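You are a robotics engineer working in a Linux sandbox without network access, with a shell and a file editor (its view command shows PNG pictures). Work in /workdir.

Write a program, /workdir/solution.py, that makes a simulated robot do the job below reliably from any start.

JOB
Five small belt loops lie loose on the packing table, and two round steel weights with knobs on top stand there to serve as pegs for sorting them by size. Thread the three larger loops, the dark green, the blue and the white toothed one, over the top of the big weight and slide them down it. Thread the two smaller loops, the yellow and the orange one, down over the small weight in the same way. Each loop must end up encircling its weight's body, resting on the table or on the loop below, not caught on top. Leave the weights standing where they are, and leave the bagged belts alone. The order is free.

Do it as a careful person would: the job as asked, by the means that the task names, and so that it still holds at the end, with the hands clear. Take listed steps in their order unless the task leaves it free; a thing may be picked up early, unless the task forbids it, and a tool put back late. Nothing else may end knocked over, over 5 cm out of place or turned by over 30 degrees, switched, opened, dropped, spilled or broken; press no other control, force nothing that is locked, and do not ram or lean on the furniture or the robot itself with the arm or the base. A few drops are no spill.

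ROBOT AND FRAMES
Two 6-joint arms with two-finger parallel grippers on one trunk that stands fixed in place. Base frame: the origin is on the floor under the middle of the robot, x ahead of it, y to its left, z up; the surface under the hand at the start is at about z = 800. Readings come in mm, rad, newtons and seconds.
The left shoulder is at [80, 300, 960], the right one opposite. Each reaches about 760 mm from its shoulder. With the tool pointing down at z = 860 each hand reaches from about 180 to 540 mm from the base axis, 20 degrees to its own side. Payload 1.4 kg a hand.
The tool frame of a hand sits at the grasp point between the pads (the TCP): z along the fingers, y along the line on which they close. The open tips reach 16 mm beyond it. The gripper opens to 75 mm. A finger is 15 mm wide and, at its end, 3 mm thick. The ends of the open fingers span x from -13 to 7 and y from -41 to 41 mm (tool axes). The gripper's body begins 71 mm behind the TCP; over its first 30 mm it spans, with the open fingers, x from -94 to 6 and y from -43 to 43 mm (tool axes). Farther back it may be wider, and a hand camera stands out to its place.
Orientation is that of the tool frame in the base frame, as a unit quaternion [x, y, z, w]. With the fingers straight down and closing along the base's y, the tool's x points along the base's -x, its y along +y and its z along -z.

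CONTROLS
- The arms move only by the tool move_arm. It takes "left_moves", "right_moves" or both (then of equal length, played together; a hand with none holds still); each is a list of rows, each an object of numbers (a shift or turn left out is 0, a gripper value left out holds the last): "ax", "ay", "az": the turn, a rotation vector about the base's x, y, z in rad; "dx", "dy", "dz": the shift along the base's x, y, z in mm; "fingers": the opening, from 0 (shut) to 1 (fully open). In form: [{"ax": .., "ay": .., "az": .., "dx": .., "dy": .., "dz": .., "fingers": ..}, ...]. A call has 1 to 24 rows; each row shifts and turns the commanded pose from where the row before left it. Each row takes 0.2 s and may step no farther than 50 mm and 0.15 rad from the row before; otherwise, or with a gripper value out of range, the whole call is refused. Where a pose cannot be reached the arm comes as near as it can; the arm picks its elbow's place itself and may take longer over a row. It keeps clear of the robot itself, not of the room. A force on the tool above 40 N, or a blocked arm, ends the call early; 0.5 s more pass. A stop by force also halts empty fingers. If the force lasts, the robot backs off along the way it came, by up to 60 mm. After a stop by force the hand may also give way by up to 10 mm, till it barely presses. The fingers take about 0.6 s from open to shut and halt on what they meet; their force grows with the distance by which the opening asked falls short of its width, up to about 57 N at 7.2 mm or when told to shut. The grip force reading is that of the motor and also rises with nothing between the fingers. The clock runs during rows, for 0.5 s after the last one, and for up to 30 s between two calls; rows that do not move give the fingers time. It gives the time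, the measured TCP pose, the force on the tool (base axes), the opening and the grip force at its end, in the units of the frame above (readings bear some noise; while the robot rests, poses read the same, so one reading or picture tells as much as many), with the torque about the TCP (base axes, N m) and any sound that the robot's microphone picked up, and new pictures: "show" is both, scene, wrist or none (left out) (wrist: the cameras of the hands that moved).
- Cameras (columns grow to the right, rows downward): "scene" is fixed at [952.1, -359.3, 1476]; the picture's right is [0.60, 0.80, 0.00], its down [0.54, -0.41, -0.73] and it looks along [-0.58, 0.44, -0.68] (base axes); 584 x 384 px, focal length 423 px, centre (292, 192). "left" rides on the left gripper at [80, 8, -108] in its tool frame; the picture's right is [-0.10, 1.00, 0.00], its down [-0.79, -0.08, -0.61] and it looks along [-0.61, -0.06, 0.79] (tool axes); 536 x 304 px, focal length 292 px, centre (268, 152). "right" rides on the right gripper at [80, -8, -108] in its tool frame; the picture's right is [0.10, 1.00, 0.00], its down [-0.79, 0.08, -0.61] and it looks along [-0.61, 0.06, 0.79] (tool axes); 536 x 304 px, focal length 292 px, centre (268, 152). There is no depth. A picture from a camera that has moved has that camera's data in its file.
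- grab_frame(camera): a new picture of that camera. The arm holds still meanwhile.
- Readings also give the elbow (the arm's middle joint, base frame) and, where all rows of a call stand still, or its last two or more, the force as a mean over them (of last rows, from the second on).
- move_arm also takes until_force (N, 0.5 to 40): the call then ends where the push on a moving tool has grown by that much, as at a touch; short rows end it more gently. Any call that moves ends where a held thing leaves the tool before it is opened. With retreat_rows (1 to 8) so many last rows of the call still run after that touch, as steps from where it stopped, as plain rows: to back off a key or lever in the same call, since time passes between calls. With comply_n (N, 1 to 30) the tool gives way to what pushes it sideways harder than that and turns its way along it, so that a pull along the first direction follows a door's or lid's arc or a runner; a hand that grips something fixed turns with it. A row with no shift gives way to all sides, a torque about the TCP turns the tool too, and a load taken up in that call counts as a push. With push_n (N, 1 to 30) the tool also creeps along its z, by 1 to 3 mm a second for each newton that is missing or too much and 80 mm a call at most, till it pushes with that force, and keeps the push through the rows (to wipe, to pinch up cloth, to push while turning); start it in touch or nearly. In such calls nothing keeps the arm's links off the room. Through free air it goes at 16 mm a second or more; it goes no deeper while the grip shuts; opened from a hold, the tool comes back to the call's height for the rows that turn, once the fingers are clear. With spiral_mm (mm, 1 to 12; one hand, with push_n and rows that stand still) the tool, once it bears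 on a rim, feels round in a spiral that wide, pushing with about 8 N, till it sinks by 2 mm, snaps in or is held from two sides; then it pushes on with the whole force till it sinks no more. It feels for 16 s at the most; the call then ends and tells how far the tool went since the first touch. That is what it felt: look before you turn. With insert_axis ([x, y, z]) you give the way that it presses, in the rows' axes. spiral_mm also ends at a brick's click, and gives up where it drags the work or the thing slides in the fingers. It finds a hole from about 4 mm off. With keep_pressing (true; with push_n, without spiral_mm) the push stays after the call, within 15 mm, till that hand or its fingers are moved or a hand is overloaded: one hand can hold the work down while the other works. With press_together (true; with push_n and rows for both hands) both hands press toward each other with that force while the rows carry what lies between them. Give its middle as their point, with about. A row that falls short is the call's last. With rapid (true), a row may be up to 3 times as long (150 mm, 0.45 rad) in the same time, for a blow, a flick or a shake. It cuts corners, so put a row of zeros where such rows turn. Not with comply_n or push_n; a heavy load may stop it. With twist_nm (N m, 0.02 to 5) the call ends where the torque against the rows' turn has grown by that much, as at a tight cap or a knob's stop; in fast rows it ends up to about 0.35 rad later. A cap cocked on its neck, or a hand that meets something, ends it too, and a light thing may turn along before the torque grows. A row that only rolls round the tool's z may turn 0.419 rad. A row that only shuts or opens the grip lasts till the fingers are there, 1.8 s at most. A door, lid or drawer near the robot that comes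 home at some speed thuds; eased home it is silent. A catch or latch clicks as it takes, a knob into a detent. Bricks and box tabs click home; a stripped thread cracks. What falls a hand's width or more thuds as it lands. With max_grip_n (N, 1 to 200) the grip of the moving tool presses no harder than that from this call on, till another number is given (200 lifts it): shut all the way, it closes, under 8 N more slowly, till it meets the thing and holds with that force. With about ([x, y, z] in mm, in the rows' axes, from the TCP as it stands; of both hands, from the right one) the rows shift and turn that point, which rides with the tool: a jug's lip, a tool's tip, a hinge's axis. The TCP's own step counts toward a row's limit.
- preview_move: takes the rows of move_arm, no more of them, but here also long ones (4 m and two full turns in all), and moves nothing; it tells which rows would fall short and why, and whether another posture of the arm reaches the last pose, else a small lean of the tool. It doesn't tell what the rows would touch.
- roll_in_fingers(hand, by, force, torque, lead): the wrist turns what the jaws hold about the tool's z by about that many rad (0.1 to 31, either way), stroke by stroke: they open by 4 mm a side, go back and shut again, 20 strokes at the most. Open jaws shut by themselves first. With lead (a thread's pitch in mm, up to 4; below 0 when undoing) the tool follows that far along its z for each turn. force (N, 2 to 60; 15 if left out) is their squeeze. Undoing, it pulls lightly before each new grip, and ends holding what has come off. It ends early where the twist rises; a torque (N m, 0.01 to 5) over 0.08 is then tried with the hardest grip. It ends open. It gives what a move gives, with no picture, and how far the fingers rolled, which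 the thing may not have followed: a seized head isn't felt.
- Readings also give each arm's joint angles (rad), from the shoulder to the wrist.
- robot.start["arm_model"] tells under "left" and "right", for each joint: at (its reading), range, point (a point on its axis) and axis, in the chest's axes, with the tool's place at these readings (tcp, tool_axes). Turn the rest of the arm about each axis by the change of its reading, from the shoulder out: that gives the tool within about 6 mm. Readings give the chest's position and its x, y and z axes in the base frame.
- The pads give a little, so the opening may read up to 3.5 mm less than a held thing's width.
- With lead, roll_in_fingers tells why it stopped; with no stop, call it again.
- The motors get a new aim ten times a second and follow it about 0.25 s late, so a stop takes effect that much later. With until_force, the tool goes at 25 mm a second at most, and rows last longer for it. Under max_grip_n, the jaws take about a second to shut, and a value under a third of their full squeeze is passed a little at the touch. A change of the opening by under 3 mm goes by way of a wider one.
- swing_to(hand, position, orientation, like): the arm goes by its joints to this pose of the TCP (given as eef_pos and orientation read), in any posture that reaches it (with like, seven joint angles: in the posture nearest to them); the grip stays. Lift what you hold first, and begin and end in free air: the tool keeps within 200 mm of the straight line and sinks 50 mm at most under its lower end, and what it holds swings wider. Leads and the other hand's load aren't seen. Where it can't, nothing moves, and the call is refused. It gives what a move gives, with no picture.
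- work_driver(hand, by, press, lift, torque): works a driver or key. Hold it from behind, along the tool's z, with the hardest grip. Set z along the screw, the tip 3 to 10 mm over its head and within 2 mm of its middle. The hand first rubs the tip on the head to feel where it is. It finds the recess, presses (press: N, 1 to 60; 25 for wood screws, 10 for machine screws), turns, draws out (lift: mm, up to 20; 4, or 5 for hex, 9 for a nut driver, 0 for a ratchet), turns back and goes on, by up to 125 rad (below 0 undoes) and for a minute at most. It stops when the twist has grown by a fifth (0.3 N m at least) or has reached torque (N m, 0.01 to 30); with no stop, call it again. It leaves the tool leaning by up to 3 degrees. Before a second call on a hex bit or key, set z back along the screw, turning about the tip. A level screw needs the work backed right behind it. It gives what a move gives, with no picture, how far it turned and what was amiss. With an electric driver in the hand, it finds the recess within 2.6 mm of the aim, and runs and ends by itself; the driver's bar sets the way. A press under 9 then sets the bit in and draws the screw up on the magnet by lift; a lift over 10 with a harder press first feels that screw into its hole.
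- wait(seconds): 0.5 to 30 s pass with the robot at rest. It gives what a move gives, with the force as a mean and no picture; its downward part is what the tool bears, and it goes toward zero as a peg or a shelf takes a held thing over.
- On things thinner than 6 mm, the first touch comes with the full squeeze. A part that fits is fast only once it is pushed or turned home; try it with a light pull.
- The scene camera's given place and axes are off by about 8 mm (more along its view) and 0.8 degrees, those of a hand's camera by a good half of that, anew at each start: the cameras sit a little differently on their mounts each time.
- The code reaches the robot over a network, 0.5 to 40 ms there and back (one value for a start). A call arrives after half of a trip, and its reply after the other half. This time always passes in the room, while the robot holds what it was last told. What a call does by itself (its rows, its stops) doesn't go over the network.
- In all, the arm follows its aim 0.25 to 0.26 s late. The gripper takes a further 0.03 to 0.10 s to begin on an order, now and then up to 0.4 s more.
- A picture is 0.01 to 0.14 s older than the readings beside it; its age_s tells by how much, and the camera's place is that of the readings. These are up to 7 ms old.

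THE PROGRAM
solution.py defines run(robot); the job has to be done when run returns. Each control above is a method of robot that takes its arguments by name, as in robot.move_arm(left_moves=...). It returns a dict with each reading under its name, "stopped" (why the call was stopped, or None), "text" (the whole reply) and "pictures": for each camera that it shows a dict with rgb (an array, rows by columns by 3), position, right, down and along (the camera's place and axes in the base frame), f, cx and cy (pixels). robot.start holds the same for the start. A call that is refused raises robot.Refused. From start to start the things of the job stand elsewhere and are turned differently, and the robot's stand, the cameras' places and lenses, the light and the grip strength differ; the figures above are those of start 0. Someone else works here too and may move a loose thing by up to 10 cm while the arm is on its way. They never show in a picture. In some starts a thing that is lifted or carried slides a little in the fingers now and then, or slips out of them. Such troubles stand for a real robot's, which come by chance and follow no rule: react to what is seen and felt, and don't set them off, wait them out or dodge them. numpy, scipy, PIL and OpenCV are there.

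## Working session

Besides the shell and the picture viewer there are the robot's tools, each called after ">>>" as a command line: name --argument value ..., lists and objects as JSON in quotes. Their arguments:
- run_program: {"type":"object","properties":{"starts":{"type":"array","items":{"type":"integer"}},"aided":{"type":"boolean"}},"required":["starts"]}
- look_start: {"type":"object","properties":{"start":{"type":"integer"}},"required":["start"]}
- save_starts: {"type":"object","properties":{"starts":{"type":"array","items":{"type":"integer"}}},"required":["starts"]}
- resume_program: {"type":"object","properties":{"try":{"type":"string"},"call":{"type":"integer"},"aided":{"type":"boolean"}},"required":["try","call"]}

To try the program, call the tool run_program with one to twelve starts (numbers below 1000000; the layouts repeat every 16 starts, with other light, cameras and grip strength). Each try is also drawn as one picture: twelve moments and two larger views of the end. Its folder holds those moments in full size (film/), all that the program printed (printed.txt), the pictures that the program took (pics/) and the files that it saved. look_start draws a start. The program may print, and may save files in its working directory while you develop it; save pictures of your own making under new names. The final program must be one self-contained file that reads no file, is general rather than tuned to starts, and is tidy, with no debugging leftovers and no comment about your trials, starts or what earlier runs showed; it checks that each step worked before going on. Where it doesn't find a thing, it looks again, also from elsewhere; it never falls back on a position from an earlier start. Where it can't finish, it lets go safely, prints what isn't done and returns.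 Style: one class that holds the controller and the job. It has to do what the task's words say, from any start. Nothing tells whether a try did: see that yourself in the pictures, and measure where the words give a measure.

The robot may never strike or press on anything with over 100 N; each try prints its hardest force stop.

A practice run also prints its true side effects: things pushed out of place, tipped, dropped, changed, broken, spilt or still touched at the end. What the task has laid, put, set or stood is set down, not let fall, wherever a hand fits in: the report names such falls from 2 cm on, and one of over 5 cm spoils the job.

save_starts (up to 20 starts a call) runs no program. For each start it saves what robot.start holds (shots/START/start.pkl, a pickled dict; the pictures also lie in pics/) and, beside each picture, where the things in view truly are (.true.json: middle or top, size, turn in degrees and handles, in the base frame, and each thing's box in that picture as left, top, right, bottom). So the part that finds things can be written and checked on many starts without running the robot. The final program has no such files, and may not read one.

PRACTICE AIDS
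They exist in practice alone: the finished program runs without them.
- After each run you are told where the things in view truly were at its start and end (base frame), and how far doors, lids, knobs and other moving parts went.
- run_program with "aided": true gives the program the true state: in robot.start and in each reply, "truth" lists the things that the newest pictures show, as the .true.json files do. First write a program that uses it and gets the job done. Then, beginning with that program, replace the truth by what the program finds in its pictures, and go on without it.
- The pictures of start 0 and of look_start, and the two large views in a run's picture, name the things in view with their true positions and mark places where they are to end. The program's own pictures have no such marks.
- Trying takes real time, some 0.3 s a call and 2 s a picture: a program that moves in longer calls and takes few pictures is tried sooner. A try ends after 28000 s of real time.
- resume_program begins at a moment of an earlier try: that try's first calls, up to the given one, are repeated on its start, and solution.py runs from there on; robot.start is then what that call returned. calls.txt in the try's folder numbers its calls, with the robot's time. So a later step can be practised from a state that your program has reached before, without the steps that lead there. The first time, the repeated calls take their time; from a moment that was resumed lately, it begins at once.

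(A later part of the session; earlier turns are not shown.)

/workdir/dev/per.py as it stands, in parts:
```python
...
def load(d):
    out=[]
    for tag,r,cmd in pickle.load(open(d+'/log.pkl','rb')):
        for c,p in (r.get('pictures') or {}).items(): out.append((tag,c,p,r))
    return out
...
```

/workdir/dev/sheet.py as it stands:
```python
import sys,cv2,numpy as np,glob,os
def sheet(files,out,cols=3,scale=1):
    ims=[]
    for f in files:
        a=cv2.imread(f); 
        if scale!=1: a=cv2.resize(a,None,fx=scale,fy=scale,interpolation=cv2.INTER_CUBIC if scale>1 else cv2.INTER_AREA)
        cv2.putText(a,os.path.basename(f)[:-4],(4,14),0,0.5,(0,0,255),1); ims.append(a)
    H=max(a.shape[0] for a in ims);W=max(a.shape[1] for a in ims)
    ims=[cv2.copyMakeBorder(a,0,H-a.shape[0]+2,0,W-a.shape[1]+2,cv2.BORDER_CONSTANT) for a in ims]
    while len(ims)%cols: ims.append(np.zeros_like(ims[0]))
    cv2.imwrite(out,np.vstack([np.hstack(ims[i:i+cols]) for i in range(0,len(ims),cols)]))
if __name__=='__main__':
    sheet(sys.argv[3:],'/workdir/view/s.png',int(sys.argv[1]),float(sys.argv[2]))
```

View /workdir/view/s.png

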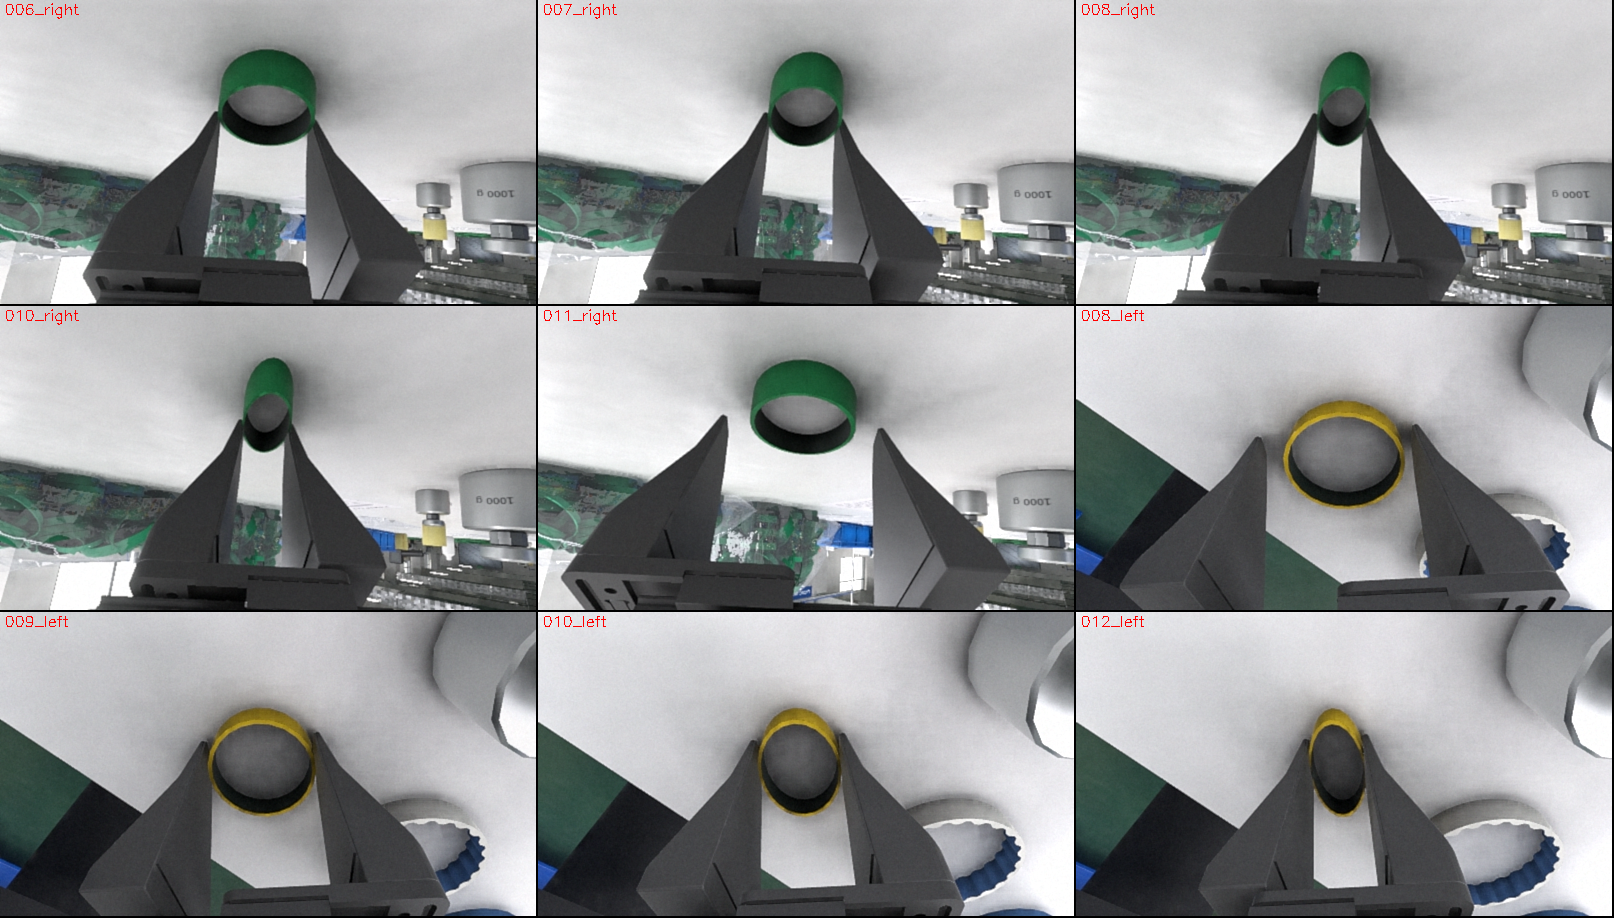

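```bash
cd /workdir; cat runs/022*/printed.txt; head -5 runs/022*/calls.txt; tail -3 runs/022*/calls.txt; grep -v "match v" runs/022*/trace.txt | sed -e 's/  */ /g' -e 's/ F \[[^]]*\]//' | cut -c1-130 | head -150
```

```text
Setback: the blue loop is not under the hand
Setback: the orange loop does not lie round the small weight
threaded ['blue', 'white', 'green', 'yellow']
1 1.2 s move_arm
2 2.9 s move_arm
3 4.0 s move_arm
4 5.8 s move_arm
5 5.8 s grab_frame
176 275.1 s move_arm
177 275.9 s move_arm
178 280.3 s move_arm
 1 1.2 move l [398.1 300.4 902.3] lean 0 hd -0 miss [ 0.4 -0.3 -1.4] rot 0.3 op 74.9 
 2 2.9 move l [300. 380. 950.] lean 0 hd 17 miss [ 1.5 0. -3.4] rot 0.6 op 74.9 
 3 4.0 move r [ 396.1 -299.4 902.3] lean 0 hd 1 miss [ 1. 0.4 -1.4] rot 0.4 op 74.9 
 4 5.8 move r [ 300. -380. 950.] lean 0 hd -17 miss [ 1.3 0.3 -1.2] rot 0.3 op 74.9 
 5 5.8 discover v1 None blue [ 428.2 -179.5 800. ] [429.0, -193.0, 808.0]
 5 5.8 discover v1 None white [436.8 -29.2 800. ] [438.0, -44.0, 808.0]
 5 5.8 discover v1 None green [ 610.3 -133.2 800. ] [611.0, -147.0, 806.0]
 5 5.8 discover v1 None orange [493.1 226. 800. ] [496.0, 207.0, 804.0]
 5 5.8 discover v1 None yellow [409.6 86.5 800. ] [412.0, 70.0, 806.0]
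 5 5.8 discover v1 None big [527.9 64.9 800. ] [528.0, 51.0, 833.0]
 5 5.8 discover v1 None small [590.1 141.5 800. ] [592.0, 124.0, 819.0]
 6 10.2 move r [ 406.3 -186.7 902. ] lean 0 hd 18 miss [ 1.4 -0.1 -0.4] rot 0.3 op 74.9 
 7 11.0 fix [-1.2 16.4 1.7] [-0.4 -2.5 0. ]
 7 11.0 CHOOSE blue None left lean 30 nu 60 excess 20
 8 13.8 move r [ 300. -380. 950.] lean 0 hd -17 miss [-0.2 0.8 1.2] rot 0.1 op 74.9 
 9 18.1 move l [ 386.3 -125. 903.5] lean 24 hd -52 miss [ 0.5 2.4 -1.2] rot 0.5 op 74.9 
 10 18.9 fix [ 2. 30.8 -2.7] [5.2 0.8 0. ]
 11 21.2 move l [ 445.7 -139. 903.4] lean 30 hd -30 miss [1.1 0.3 3.1] rot 2.3 op 26.4 
 12 22.9 move l [ 445.7 -139. 846.9] lean 30 hd -30 miss [-0.5 -1.2 0.4] rot 0.2 op 26.4 
 13 23.7 TRUTH blue [429.0, -193.0, 808.0] -> [522.0, -158.0, 808.0] tilt 0
 13 23.7 SETBACK the blue loop is not under the hand
 14 25.6 move l [ 446.2 -137.7 903.4] lean 30 hd -30 miss [ 0.6 -1.4 1.1] rot 2.2 op 26.4 
 15 30.0 move l [300. 380. 950.] lean 0 hd 17 miss [-0.8 -1.4 1.3] rot 0.1 op 26.4 
 16 32.3 move r [ 406.3 -186.7 902. ] lean 0 hd 18 miss [0.6 0.9 0.8] rot 0.3 op 74.9 
 17 33.1 fix [-26. -12. 7.5] [-0.1 -0.9 -0. ]
 17 33.1 CHOOSE blue None right lean 40 nu 70 excess 32
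 18 36.1 move r [ 472. -129.6 902.8] lean 40 hd 20 miss [ 0.7 -0.6 0. ] rot 0.3 op 25.9 
 19 37.8 move r [ 472. -129.6 846.3] lean 40 hd 20 miss [0.4 1. 2.5] rot 0.3 op 25.9 
 20 38.5 fix [-35.1 -6. 7.4] [ 1. -1.9 -0. ]
 21 40.1 move r [ 472. -129.6 846.3] lean 40 hd 20 miss [-0.2 -2.8 0.6] rot 0.2 op 25.9 
 22 41.1 move r [ 472. -129.6 846.3] lean 40 hd 20 miss [0.2 0.8 1.6] rot 0.2 op 25.9 
 23 43.2 move r [ 472. -129.6 806.8] lean 40 hd 20 miss [ -0.9 -1.3 -10.4] rot 0.3 op 25.9 T
 24 44.4 move r [ 472. -129.6 824.7] lean 40 hd 20 miss [1.8 0.4 2.2] rot 0.8 op 25.9 T
 25 45.3 move r [ 472. -129.6 824.7] lean 40 hd 20 miss [-0.9 -0.3 -0.6] rot 0.2 op 25.9 
 26 46.4 grip 0.0 -> 1.2
 27 48.7 move r [ 472.9 -129.4 910.6] lean 40 hd 20 miss [1.9 0.5 0.2] rot 0.1 op 1.2 
 28 50.3 move r [479.9 -29.6 910.3] lean 40 hd 38 miss [-2.7 2. 0.2] rot 0.6 op 1.2 
 29 51.0 rel seen [ 12.9 -104.4 60.4] true [ 9. -105. 60.] tilt 0.3 0 fix [-23.4 5.3 6.2] [ 1. -1.7 -0. ]
 29 51.0 DESCENT blue [ 0. 0. 74.] [-3. 1. 48.1] [-9. 5. 10.]
 30 53.6 move r [480.2 82.8 909.4] lean 40 hd 40 miss [ 0.7 -0.7 -0.2] rot 0.3 op 1.2 
 31 54.8 move r [480.2 82.8 897.4] lean 40 hd 40 miss [ 1.7 -0.5 1.2] rot 0.3 op 1.2 
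 32 55.5 rel seen [-5.8 1.9 46.4] true [-6. 2. 47.] tilt 0.4 0 fix [-27.8 6.9 5.4] [ 1.3 -1.7 -0. ]
 33 57.0 move r [480.2 82.8 897.4] lean 40 hd 40 miss [ 1.6 -1.3 0.7] rot 0.3 op 1.2 
 34 57.9 move r [480.2 82.8 897.4] lean 40 hd 40 miss [ 0.9 -2.4 -0.4] rot 0.3 op 1.2 
 35 58.9 move r [480.2 82.8 897.4] lean 40 hd 40 miss [ 0.7 -2. -1.2] rot 0.1 op 1.2 
 36 59.8 move r [480.2 82.8 897.4] lean 40 hd 40 miss [-0.1 -2.3 -2.5] rot 0.1 op 1.2 
 37 60.8 move r [480.2 82.8 897.4] lean 40 hd 40 miss [-0.6 -1.5 -2.4] rot 0.2 op 1.2 
 38 61.5 rel seen [-1. 3.5 50.6] true [-2. 3. 51.] tilt 0.0 0 fix [-29.5 9.2 4.7] [ 1.2 -1.6 -0. ]
 39 63.4 move r [480.1 83. 897.2] lean 40 hd 40 miss [-0.5 0.4 2.1] rot 0.3 op 1.2 
 40 65.1 move r [477.1 84. 871.3] lean 40 hd 40 miss [0.9 0.3 0.8] rot 0.2 op 1.2 
 41 65.8 rel seen [-1. -1.7 22.1] true [-3. -2. 23.] tilt 0.4 0 fix [-26.5 6.6 4.8] [ 1.2 -1.4 -0. ]
 42 67.6 move r [477.2 83.8 871.1] lean 40 hd 40 miss [-0.8 1. 1.8] rot 0.3 op 1.2 
 43 69.9 move r [471.2 87.8 833. ] lean 40 hd 40 miss [-3. 1.7 -3.2] rot 0.6 op 1.2 T
 44 70.6 rel seen [ -6.6 2.7 -11.2] true [ -7. 2. -11.] tilt 0.8 1 fix [-27.1 6.1 5.5] [ 1.4 -1.5 -0. ]
 45 72.4 grip 6.2 -> 6.7
 46 74.3 move r [472.1 84.9 902.8] lean 41 hd 40 miss [0.7 1.6 3.9] rot 0.2 op 6.7 
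 47 75.9 move r [452.9 11. 903.5] lean 24 hd 38 miss [ 0.4 1.5 -2.2] rot 0.3 op 74.9 
 48 76.6 TRUTH blue [521.0, 53.0, 822.0] -> [522.0, 54.0, 808.0] tilt 0
 48 76.6 fix [-24.5 8.7 3.5] [ 0.8 -1.9 -0. ]
 49 79.8 move r [408.6 -49.4 902.6] lean 6 hd 36 miss [-1.8 0.6 -1.6] rot 0.5 op 74.9 
 50 80.6 fix [-15.6 18.6 1.9] [ 0.5 -2.1 -0. ]
 50 80.6 CHOOSE white None left lean 12 nu 40 excess -18
 51 85.4 move r [ 300. -380. 950.] lean 0 hd -17 miss [ 2.1 0.8 -1.2] rot 0.5 op 74.9 
 52 89.0 move l [399.5 -9.1 902.6] lean 6 hd -42 miss [ 0.5 3.2 -2.7] rot 0.8 op 74.9 
 53 89.7 fix [-9.8 24.8 -5.6] [ 3.9 1.1 -0. ]
 54 91.6 move l [391. -59. 903.1] lean 12 hd -50 miss [ 1.6 0.5 -1.9] rot 0.4 op 26.4 
 55 93.3 move l [391. -59. 847.1] lean 12 hd -50 miss [ 1.8 -2.5 3.9] rot 0.7 op 26.4 
 56 94.0 fix [-10.5 25.7 -6.7] [ 3.9 1. -0. ]
 57 95.2 move l [391. -59. 847.1] lean 12 hd -50 miss [-1. 0.1 -2.8] rot 0.2 op 26.4 
 58 97.5 move l [391. -59. 807.1] lean 12 hd -50 miss [ 1.4 -1.3 -9.3] rot 0.2 op 26.4 T
 59 98.7 move l [391. -59. 824.4] lean 12 hd -50 miss [-0.9 -0.1 1.5] rot 0.5 op 26.4 T
 60 99.8 grip 0.0 -> 2.4
 61 102.1 move l [392.5 -59.2 911.1] lean 12 hd -50 miss [-1.4 1.1 -6.1] rot 1.5 op 2.4 
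 62 104.3 move l [494.2 123.5 911.1] lean 12 hd -28 miss [-0.6 -1. 2.2] rot 0.2 op 2.4 
 63 105.0 rel seen [ 7.1 77.3 62.4] true [ 6. 79. 63.] tilt 1.6 2 fix [-14.2 19.2 -4.9] [ 3.2 1.7 -0.1]
 63 105.0 DESCENT white [ 0. 0. 74.] [-3. -2. 48.1] [-7. -6. 26.5]
 64 108.3 move l [478.1 54.3 908.4] lean 13 hd -50 miss [-1.1 0.3 1.9] rot 0.2 op 2.4 
 65 109.5 move l [478.1 54.3 896.4] lean 13 hd -50 miss [ 1.5 -1.7 1.2] rot 0.5 op 2.4 
 66 110.2 rel seen [ 1.2 5.1 44.6] true [ 0. 6. 46.] tilt 0.8 1 fix [-12.7 23.1 -6.7] [ 3. 1.5 -0. ]
 67 111.8 move l [477.2 55. 898.3] lean 13 hd -50 miss [-2.2 -0.8 -1.2] rot 0.2 op 2.4 
 68 112.8 move l [477.2 55. 898.3] lean 13 hd -50 miss [-1. 0.1 1.1] rot 0.3 op 2.4 
 69 113.5 rel seen [ 1. 0.4 48.2] true [ 0. 1. 49.] tilt 0.9 1 fix [-12.5 23.2 -6.7] [ 3. 1.4 -0. ]
 70 116.1 move l [474.3 52.5 872. ] lean 12 hd -50 miss [ 1.2 -2.3 3.4] rot 0.2 op 2.4 
 71 116.9 rel seen [-4.7 0.9 20.8] true [-5. 1. 21.] tilt 1.3 2 fix [-12.4 23.7 -6.5] [ 3.1 1.5 -0. ]
 72 118.4 move l [474.5 52.5 870.5] lean 13 hd -50 miss [ 0.1 -1.5 0.8] rot 0.3 op 2.4 
 73 120.1 move l [470.5 48.5 848.9] lean 13 hd -50 miss [-2. -1. -0.7] rot 0.3 op 2.4 T
 74 120.8 rel seen [-4.6 -4.1 1.6] true [-5. -4. 2.] tilt 0.9 0 fix [-11.8 24.3 -6.5] [ 3. 1.7 -0.1]
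 75 122.7 grip 7.4 -> 6.7
 76 124.4 move l [472.9 49.9 903.3] lean 13 hd -50 miss [-0.1 -0.3 1.1] rot 0.3 op 6.7 
 77 126.2 move l [473.3 83.6 903.1] lean 12 hd -28 miss [ 1.5 -0.8 -0.1] rot 0.2 op 74.9 
 78 126.9 TRUTH white [523.0, 47.0, 835.0] -> [524.0, 48.0, 824.0] tilt 0
 78 126.9 fix [-14.8 20.4 -6.4] [ 3. 1.6 -0.1]
 79 131.6 move l [300. 380. 950.] lean 0 hd 17 miss [ 0.1 -4.8 -2.4] rot 0.7 op 74.9 
 80 134.7 move r [ 544.5 -153.1 903.5] lean 24 hd 17 miss [1.1 0.1 0.9] rot 0.2 op 74.9 
 81 135.4 fix [-1.2 13.3 9.6] [ 0.5 -0.2 -0. ]
 81 135.4 CHOOSE green None right lean 30 nu 30 excess 13
 82 137.9 move r [ 587.8 -167.4 903.4] lean 30 hd -8 miss [-5.4 -0.7 -0.3] rot 0.4 op 25.9 
 83 139.8 move r [ 587.8 -167.4 843.9] lean 30 hd -8 miss [ 0.5 -0.7 -0.6] rot 0.2 op 25.9 
 84 140.6 fix [-3.3 17. 7.3] [ 0.6 -1.5 -0. ]
 85 142.0 move r [ 587.6 -167.2 843.9] lean 30 hd -8 miss [ 1.1 -1.4 0.9] rot 0.3 op 25.9 
 86 143.9 move r [ 587.6 -167.2 807.4] lean 30 hd -8 miss [ -1.2 -0.1 -12.1] rot 0.3 op 25.9 T
 87 144.9 move r [ 587.6 -167.2 824. ] lean 30 hd -8 miss [-0.9 1.8 -0.9] rot 0.4 op 25.9 T
 88 146.0 grip 0.0 -> 1.4
 89 148.2 move r [ 589.2 -168.5 908.1] lean 30 hd -8 miss [ 0.3 -1.1 1.8] rot 0.3 op 1.4 
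 90 150.9 move r [424.1 47.8 908. ] lean 30 hd 39 miss [-1.2 0.8 -0.7] rot 0.3 op 1.4 
 91 151.6 rel seen [-105.4 18.6 57.4] true [-107. 21. 59.] tilt 4.3 4 fix [-15.9 14. 4. ] [ 1.4 -1.8 -0. ]
 91 151.6 DESCENT green [ 0. 0. 72.] [ 0. 0. 52.1] [ 0. 0. 44.1]
 92 154.8 move r [504.3 27.2 908.7] lean 26 hd 15 miss [-3.4 -0.6 -5.3] rot 2.2 op 1.4 
 93 156.0 move r [504.3 27.2 894.7] lean 26 hd 15 miss [ 1. -1.8 3.5] rot 0.7 op 1.4 
 94 156.8 rel seen [-0.2 5.1 40.7] true [-2. 4. 42.] tilt 0.4 1 fix [-15.3 17.4 2.8] [ 1.3 -2.5 -0. ]
 95 158.7 move r [504. 27.4 894.7] lean 26 hd 15 miss [-0.2 -1.4 6.1] rot 0.4 op 1.4 
 96 159.7 move r [504. 27.4 894.7] lean 26 hd 15 miss [ 0.1 -1.3 5.6] rot 0.2 op 1.4 
 97 160.6 move r [504. 27.4 894.7] lean 26 hd 15 miss [1.6 1.3 4.6] rot 0.0 op 1.4 
 98 161.6 move r [504. 27.4 894.7] lean 26 hd 15 miss [0.7 0.9 4.4] rot 0.3 op 1.4 
 99 162.6 move r [504. 27.4 894.7] lean 26 hd 15 miss [-0.5 -1.2 -2. ] rot 0.9 op 1.4 
100 163.5 move r [504. 27.4 894.7] lean 26 hd 15 miss [ 0.1 1.1 -4. ] rot 0.5 op 1.4 
101 164.5 move r [504. 27.4 894.7] lean 26 hd 15 miss [1.6 1.2 2. ] rot 0.3 op 1.4 
102 165.4 move r [504. 27.4 894.7] lean 26 hd 15 miss [-0.3 -0.5 -3.1] rot 0.8 op 1.4 
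103 166.2 rel seen [-0.6 2. 48.6] true [-3. 1. 50.] tilt 0.5 0 fix [-15.7 18.6 2.4] [ 1.1 -2.5 0. ]
104 167.8 move r [504.5 27.3 894.5] lean 26 hd 15 miss [0.3 2.3 3.8] rot 0.3 op 1.4 
105 168.8 move r [504.5 27.3 894.5] lean 26 hd 15 miss [-0.1 0.9 0.7] rot 0.0 op 1.4 
106 170.3 move r [504.5 27.3 874.6] lean 26 hd 15 miss [-0.6 -0.1 -3.8] rot 0.3 op 1.4 
107 171.1 rel seen [ 0.7 -0.2 29.8] true [-1. -1. 31.] tilt 0.7 1 fix [-15.4 18.6 2.6] [ 1.2 -2.5 0. ]
108 172.9 move r [504.6 27.6 874.2] lean 27 hd 16 miss [1.3 2. 2.4] rot 0.7 op 1.4 
109 173.9 move r [504.6 27.6 874.2] lean 27 hd 16 miss [-2. -0.3 -5.6] rot 0.6 op 1.4 
110 174.8 move r [504.6 27.6 874.2] lean 27 hd 16 miss [-1.1 0.3 0. ] rot 0.3 op 1.4 
111 175.8 move r [504.6 27.6 874.2] lean 27 hd 16 miss [-0.3 0.4 -0.1] rot 0.1 op 1.4 
112 177.2 move r [504.6 27.6 862.2] lean 27 hd 16 miss [-0.7 0.6 -2.6] rot 0.4 op 1.4 T
113 177.9 rel seen [ 1. -1.8 17. ] true [ 0. -2. 18.] tilt 0.6 1 fix [-14.6 17.4 3.1] [ 1.2 -2.4 -0. ]
114 180.5 grip 6.4 -> 6.7
115 182.0 move r [506.7 25.1 903.4] lean 27 hd 16 miss [1.2 0.7 3.2] rot 0.1 op 6.7 
116 183.8 move r [460.5 19.3 903.5] lean 24 hd 39 miss [-1.5 -0.7 -0.1] rot 0.5 op 74.9 
117 184.5 fix [-15.6 14.7 3.1] [ 0.6 -2.3 0. ]
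118 190.1 move r [ 300. -380. 950.] lean 0 hd -17 miss [-0.3 0.4 0.5] rot 0.2 op 74.9 
119 192.4 move l [470.4 229.8 902. ] lean 0 hd -10 miss [0.4 1. 4.6] rot 0.1 op 74.9 
120 193.2 fix [-4.3 26.1 0.3] [ 2.1 2.7 -0.1]
120 193.2 CHOOSE orange None left lean 18 nu 80 excess -2
121 195.2 move l [494.9 251.9 903.4] lean 18 hd -10 miss [-1. 1.2 0.3] rot 0.2 op 26.2 
122 197.2 move l [494.9 251.9 839. ] lean 18 hd -10 miss [-1.5 -0. -0.6] rot 0.2 op 26.2 
123 197.9 fix [-6.5 25.2 -3.7] [ 1.9 2.6 -0.1]
124 199.8 move l [494.9 251.9 807.4] lean 18 hd -10 miss [-1.4 -0.8 -8.4] rot 0.2 op 26.2 T
125 200.8 move l [494.9 251.9 815.4] lean 18 hd -10 miss [-1.1 1.3 -1.5] rot 0.3 op 26.2 T
126 201.9 grip 0.0 -> 5.3
127 204.2 move l [496. 250.5 903.4] lean 18 hd -10 miss [ 0.3 -0.1 3. ] rot 0.5 op 5.3 
128 206.0 move l [511. 109.2 903.4] lean 18 hd -18 miss [ 0.9 0.7 -0.4] rot 0.3 op 5.3 
129 206.7 rel seen [-79.2 -59.9 72.4] true [-78. -60. 71.] tilt 0.6 0 fix [-15.5 20.2 -3.7] [ 2.7 2.2 -0.1]
129 206.7 DESCENT orange [ 0. 0. 46.6] [-1. 2. 29.8] [-1. 4. 16.]
130 209.4 move l [566.7 160.3 904.2] lean 19 hd 10 miss [1.7 2.2 2.1] rot 2.1 op 5.3 
131 210.9 move l [566.7 160.3 862.5] lean 19 hd 10 miss [3.7 0.9 7.1] rot 1.1 op 5.3 
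132 211.7 rel seen [-7.9 -4.9 23.8] true [-7. -5. 23.] tilt 0.7 1 fix [-20.1 16.6 -3.9] [ 1.7 2.1 -0.1]
```

```bash
cd /workdir; grep -rhoE "stopped in row.*" runs/*/printed.txt runs/*/trace.txt | sed -e 's/[0-9]\+/N/g' | sort | uniq -c | sort -rn | head; python3 - <<'E'
import json,glob,numpy as np
for i in range(16):
    T=json.load(open(glob.glob(f'shots/{i}/pics/*scene*.true.json')[0]))['things']
    W=[t for t in T if t['name']=='check weight']
    print(i,[ (t['name'][:5], [int(v) for v in t['centre'][:2]]) for t in T if 'belt' in t['name'] or 'weight' in t['name']], 'D',len(W)==2 and round(np.hypot(*np.subtract(W[0]['centre'],W[1]['centre'])[:2])))
E
python3 dev/sheet.py 3 1 shots/{0,1,4,7,10,13}/pics/000_scene.png
```

```text
      2 stopped in row N (right hand): the force on the tool changed by as much as was asked; the commanded pose now lies on the row's line, as far along as the tool got
      1 stopped in row N (right hand): the held thing left the tool; the commanded pose is now the measured one
0 [('60 mm', [412, 70]), ('check', [592, 124]), ('54 mm', [496, 207]), ('90 mm', [438, -44]), ('check', [528, 51]), ('90 mm', [429, -193]), ('green', [611, -147])] D 97
1 [('60 mm', [421, 39]), ('check', [570, 154]), ('54 mm', [417, 187]), ('90 mm', [481, -84]), ('check', [575, 0]), ('90 mm', [454, -203]), ('green', [699, -123])] D 154
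2 [('60 mm', [427, 34]), ('check', [504, 163]), ('54 mm', [396, 230]), ('90 mm', [444, -66]), ('check', [565, -44]), ('90 mm', [414, -203]), ('green', [566, -146])] D 216
3 [('60 mm', [376, 67]), ('check', [487, 179]), ('54 mm', [354, 241]), ('90 mm', [408, -72]), ('check', [544, -75]), ('90 mm', [432, -201]), ('green', [594, -248]), ('bag o', [701, -562])] D 260
4 [('60 mm', [391, 122]), ('check', [575, 204]), ('54 mm', [449, 365]), ('90 mm', [422, 14]), ('check', [553, 99]), ('90 mm', [418, -128]), ('green', [624, -116]), ('bag o', [751, -512])] D 107
5 [('60 mm', [463, 91]), ('check', [564, 226]), ('54 mm', [498, 348]), ('90 mm', [446, -28]), ('check', [567, 16]), ('90 mm', [470, -159]), ('green', [630, -181])] D 210
6 [('60 mm', [447, 7]), ('check', [631, 130]), ('54 mm', [465, 171]), ('90 mm', [466, -126]), ('check', [609, -88]), ('90 mm', [425, -241]), ('green', [617, -242])] D 219
7 [('60 mm', [383, 90]), ('check', [466, 110]), ('54 mm', [377, 322]), ('90 mm', [412, -68]), ('check', [545, -40]), ('90 mm', [432, -205]), ('green', [658, -166]), ('bag o', [701, -562])] D 170
8 [('60 mm', [355, 78]), ('check', [449, 201]), ('54 mm', [350, 309]), ('90 mm', [326, -44]), ('check', [466, -48]), ('90 mm', [400, -160]), ('green', [541, -226]), ('bag o', [701, -512])] D 250
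9 [('60 mm', [581, 111]), ('check', [605, 237]), ('54 mm', [469, 342]), ('90 mm', [499, 4]), ('check', [606, -30]), ('90 mm', [459, -124]), ('green', [698, -137])] D 267
10 [('60 mm', [483, 44]), ('check', [590, 176]), ('54 mm', [417, 225]), ('90 mm', [490, -70]), ('check', [581, -89]), ('90 mm', [501, -193]), ('green', [670, -154])] D 265
11 [('60 mm', [334, 149]), ('check', [470, 253]), ('54 mm', [390, 338]), ('90 mm', [343, -37]), ('check', [467, 68]), ('90 mm', [384, -155]), ('green', [614, -95]), ('bag o', [701, -512])] D 185
12 [('60 mm', [406, 80]), ('check', [532, 142]), ('54 mm', [471, 231]), ('90 mm', [379, -34]), ('check', [527, 33]), ('90 mm', [459, -182]), ('green', [602, -149]), ('bag o', [701, -562])] D 109
13 [('60 mm', [486, 117]), ('check', [572, 146]), ('54 mm', [391, 205]), ('90 mm', [431, -48]), ('check', [549, 15]), ('90 mm', [450, -160]), ('green', [624, -162]), ('bag o', [751, -512])] D 133
14 [('60 mm', [489, 103]), ('check', [580, 147]), ('54 mm', [405, 198]), ('90 mm', [475, -24]), ('check', [597, 7]), ('90 mm', [397, -179]), ('green', [620, -173])] D 141
15 [('60 mm', [388, 111]), ('check', [490, 223]), ('54 mm', [415, 240]), ('90 mm', [444, 7]), ('check', [574, 38]), ('90 mm', [439, -139]), ('green', [702, -144]), ('bag o', [751, -512])] D 203
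```

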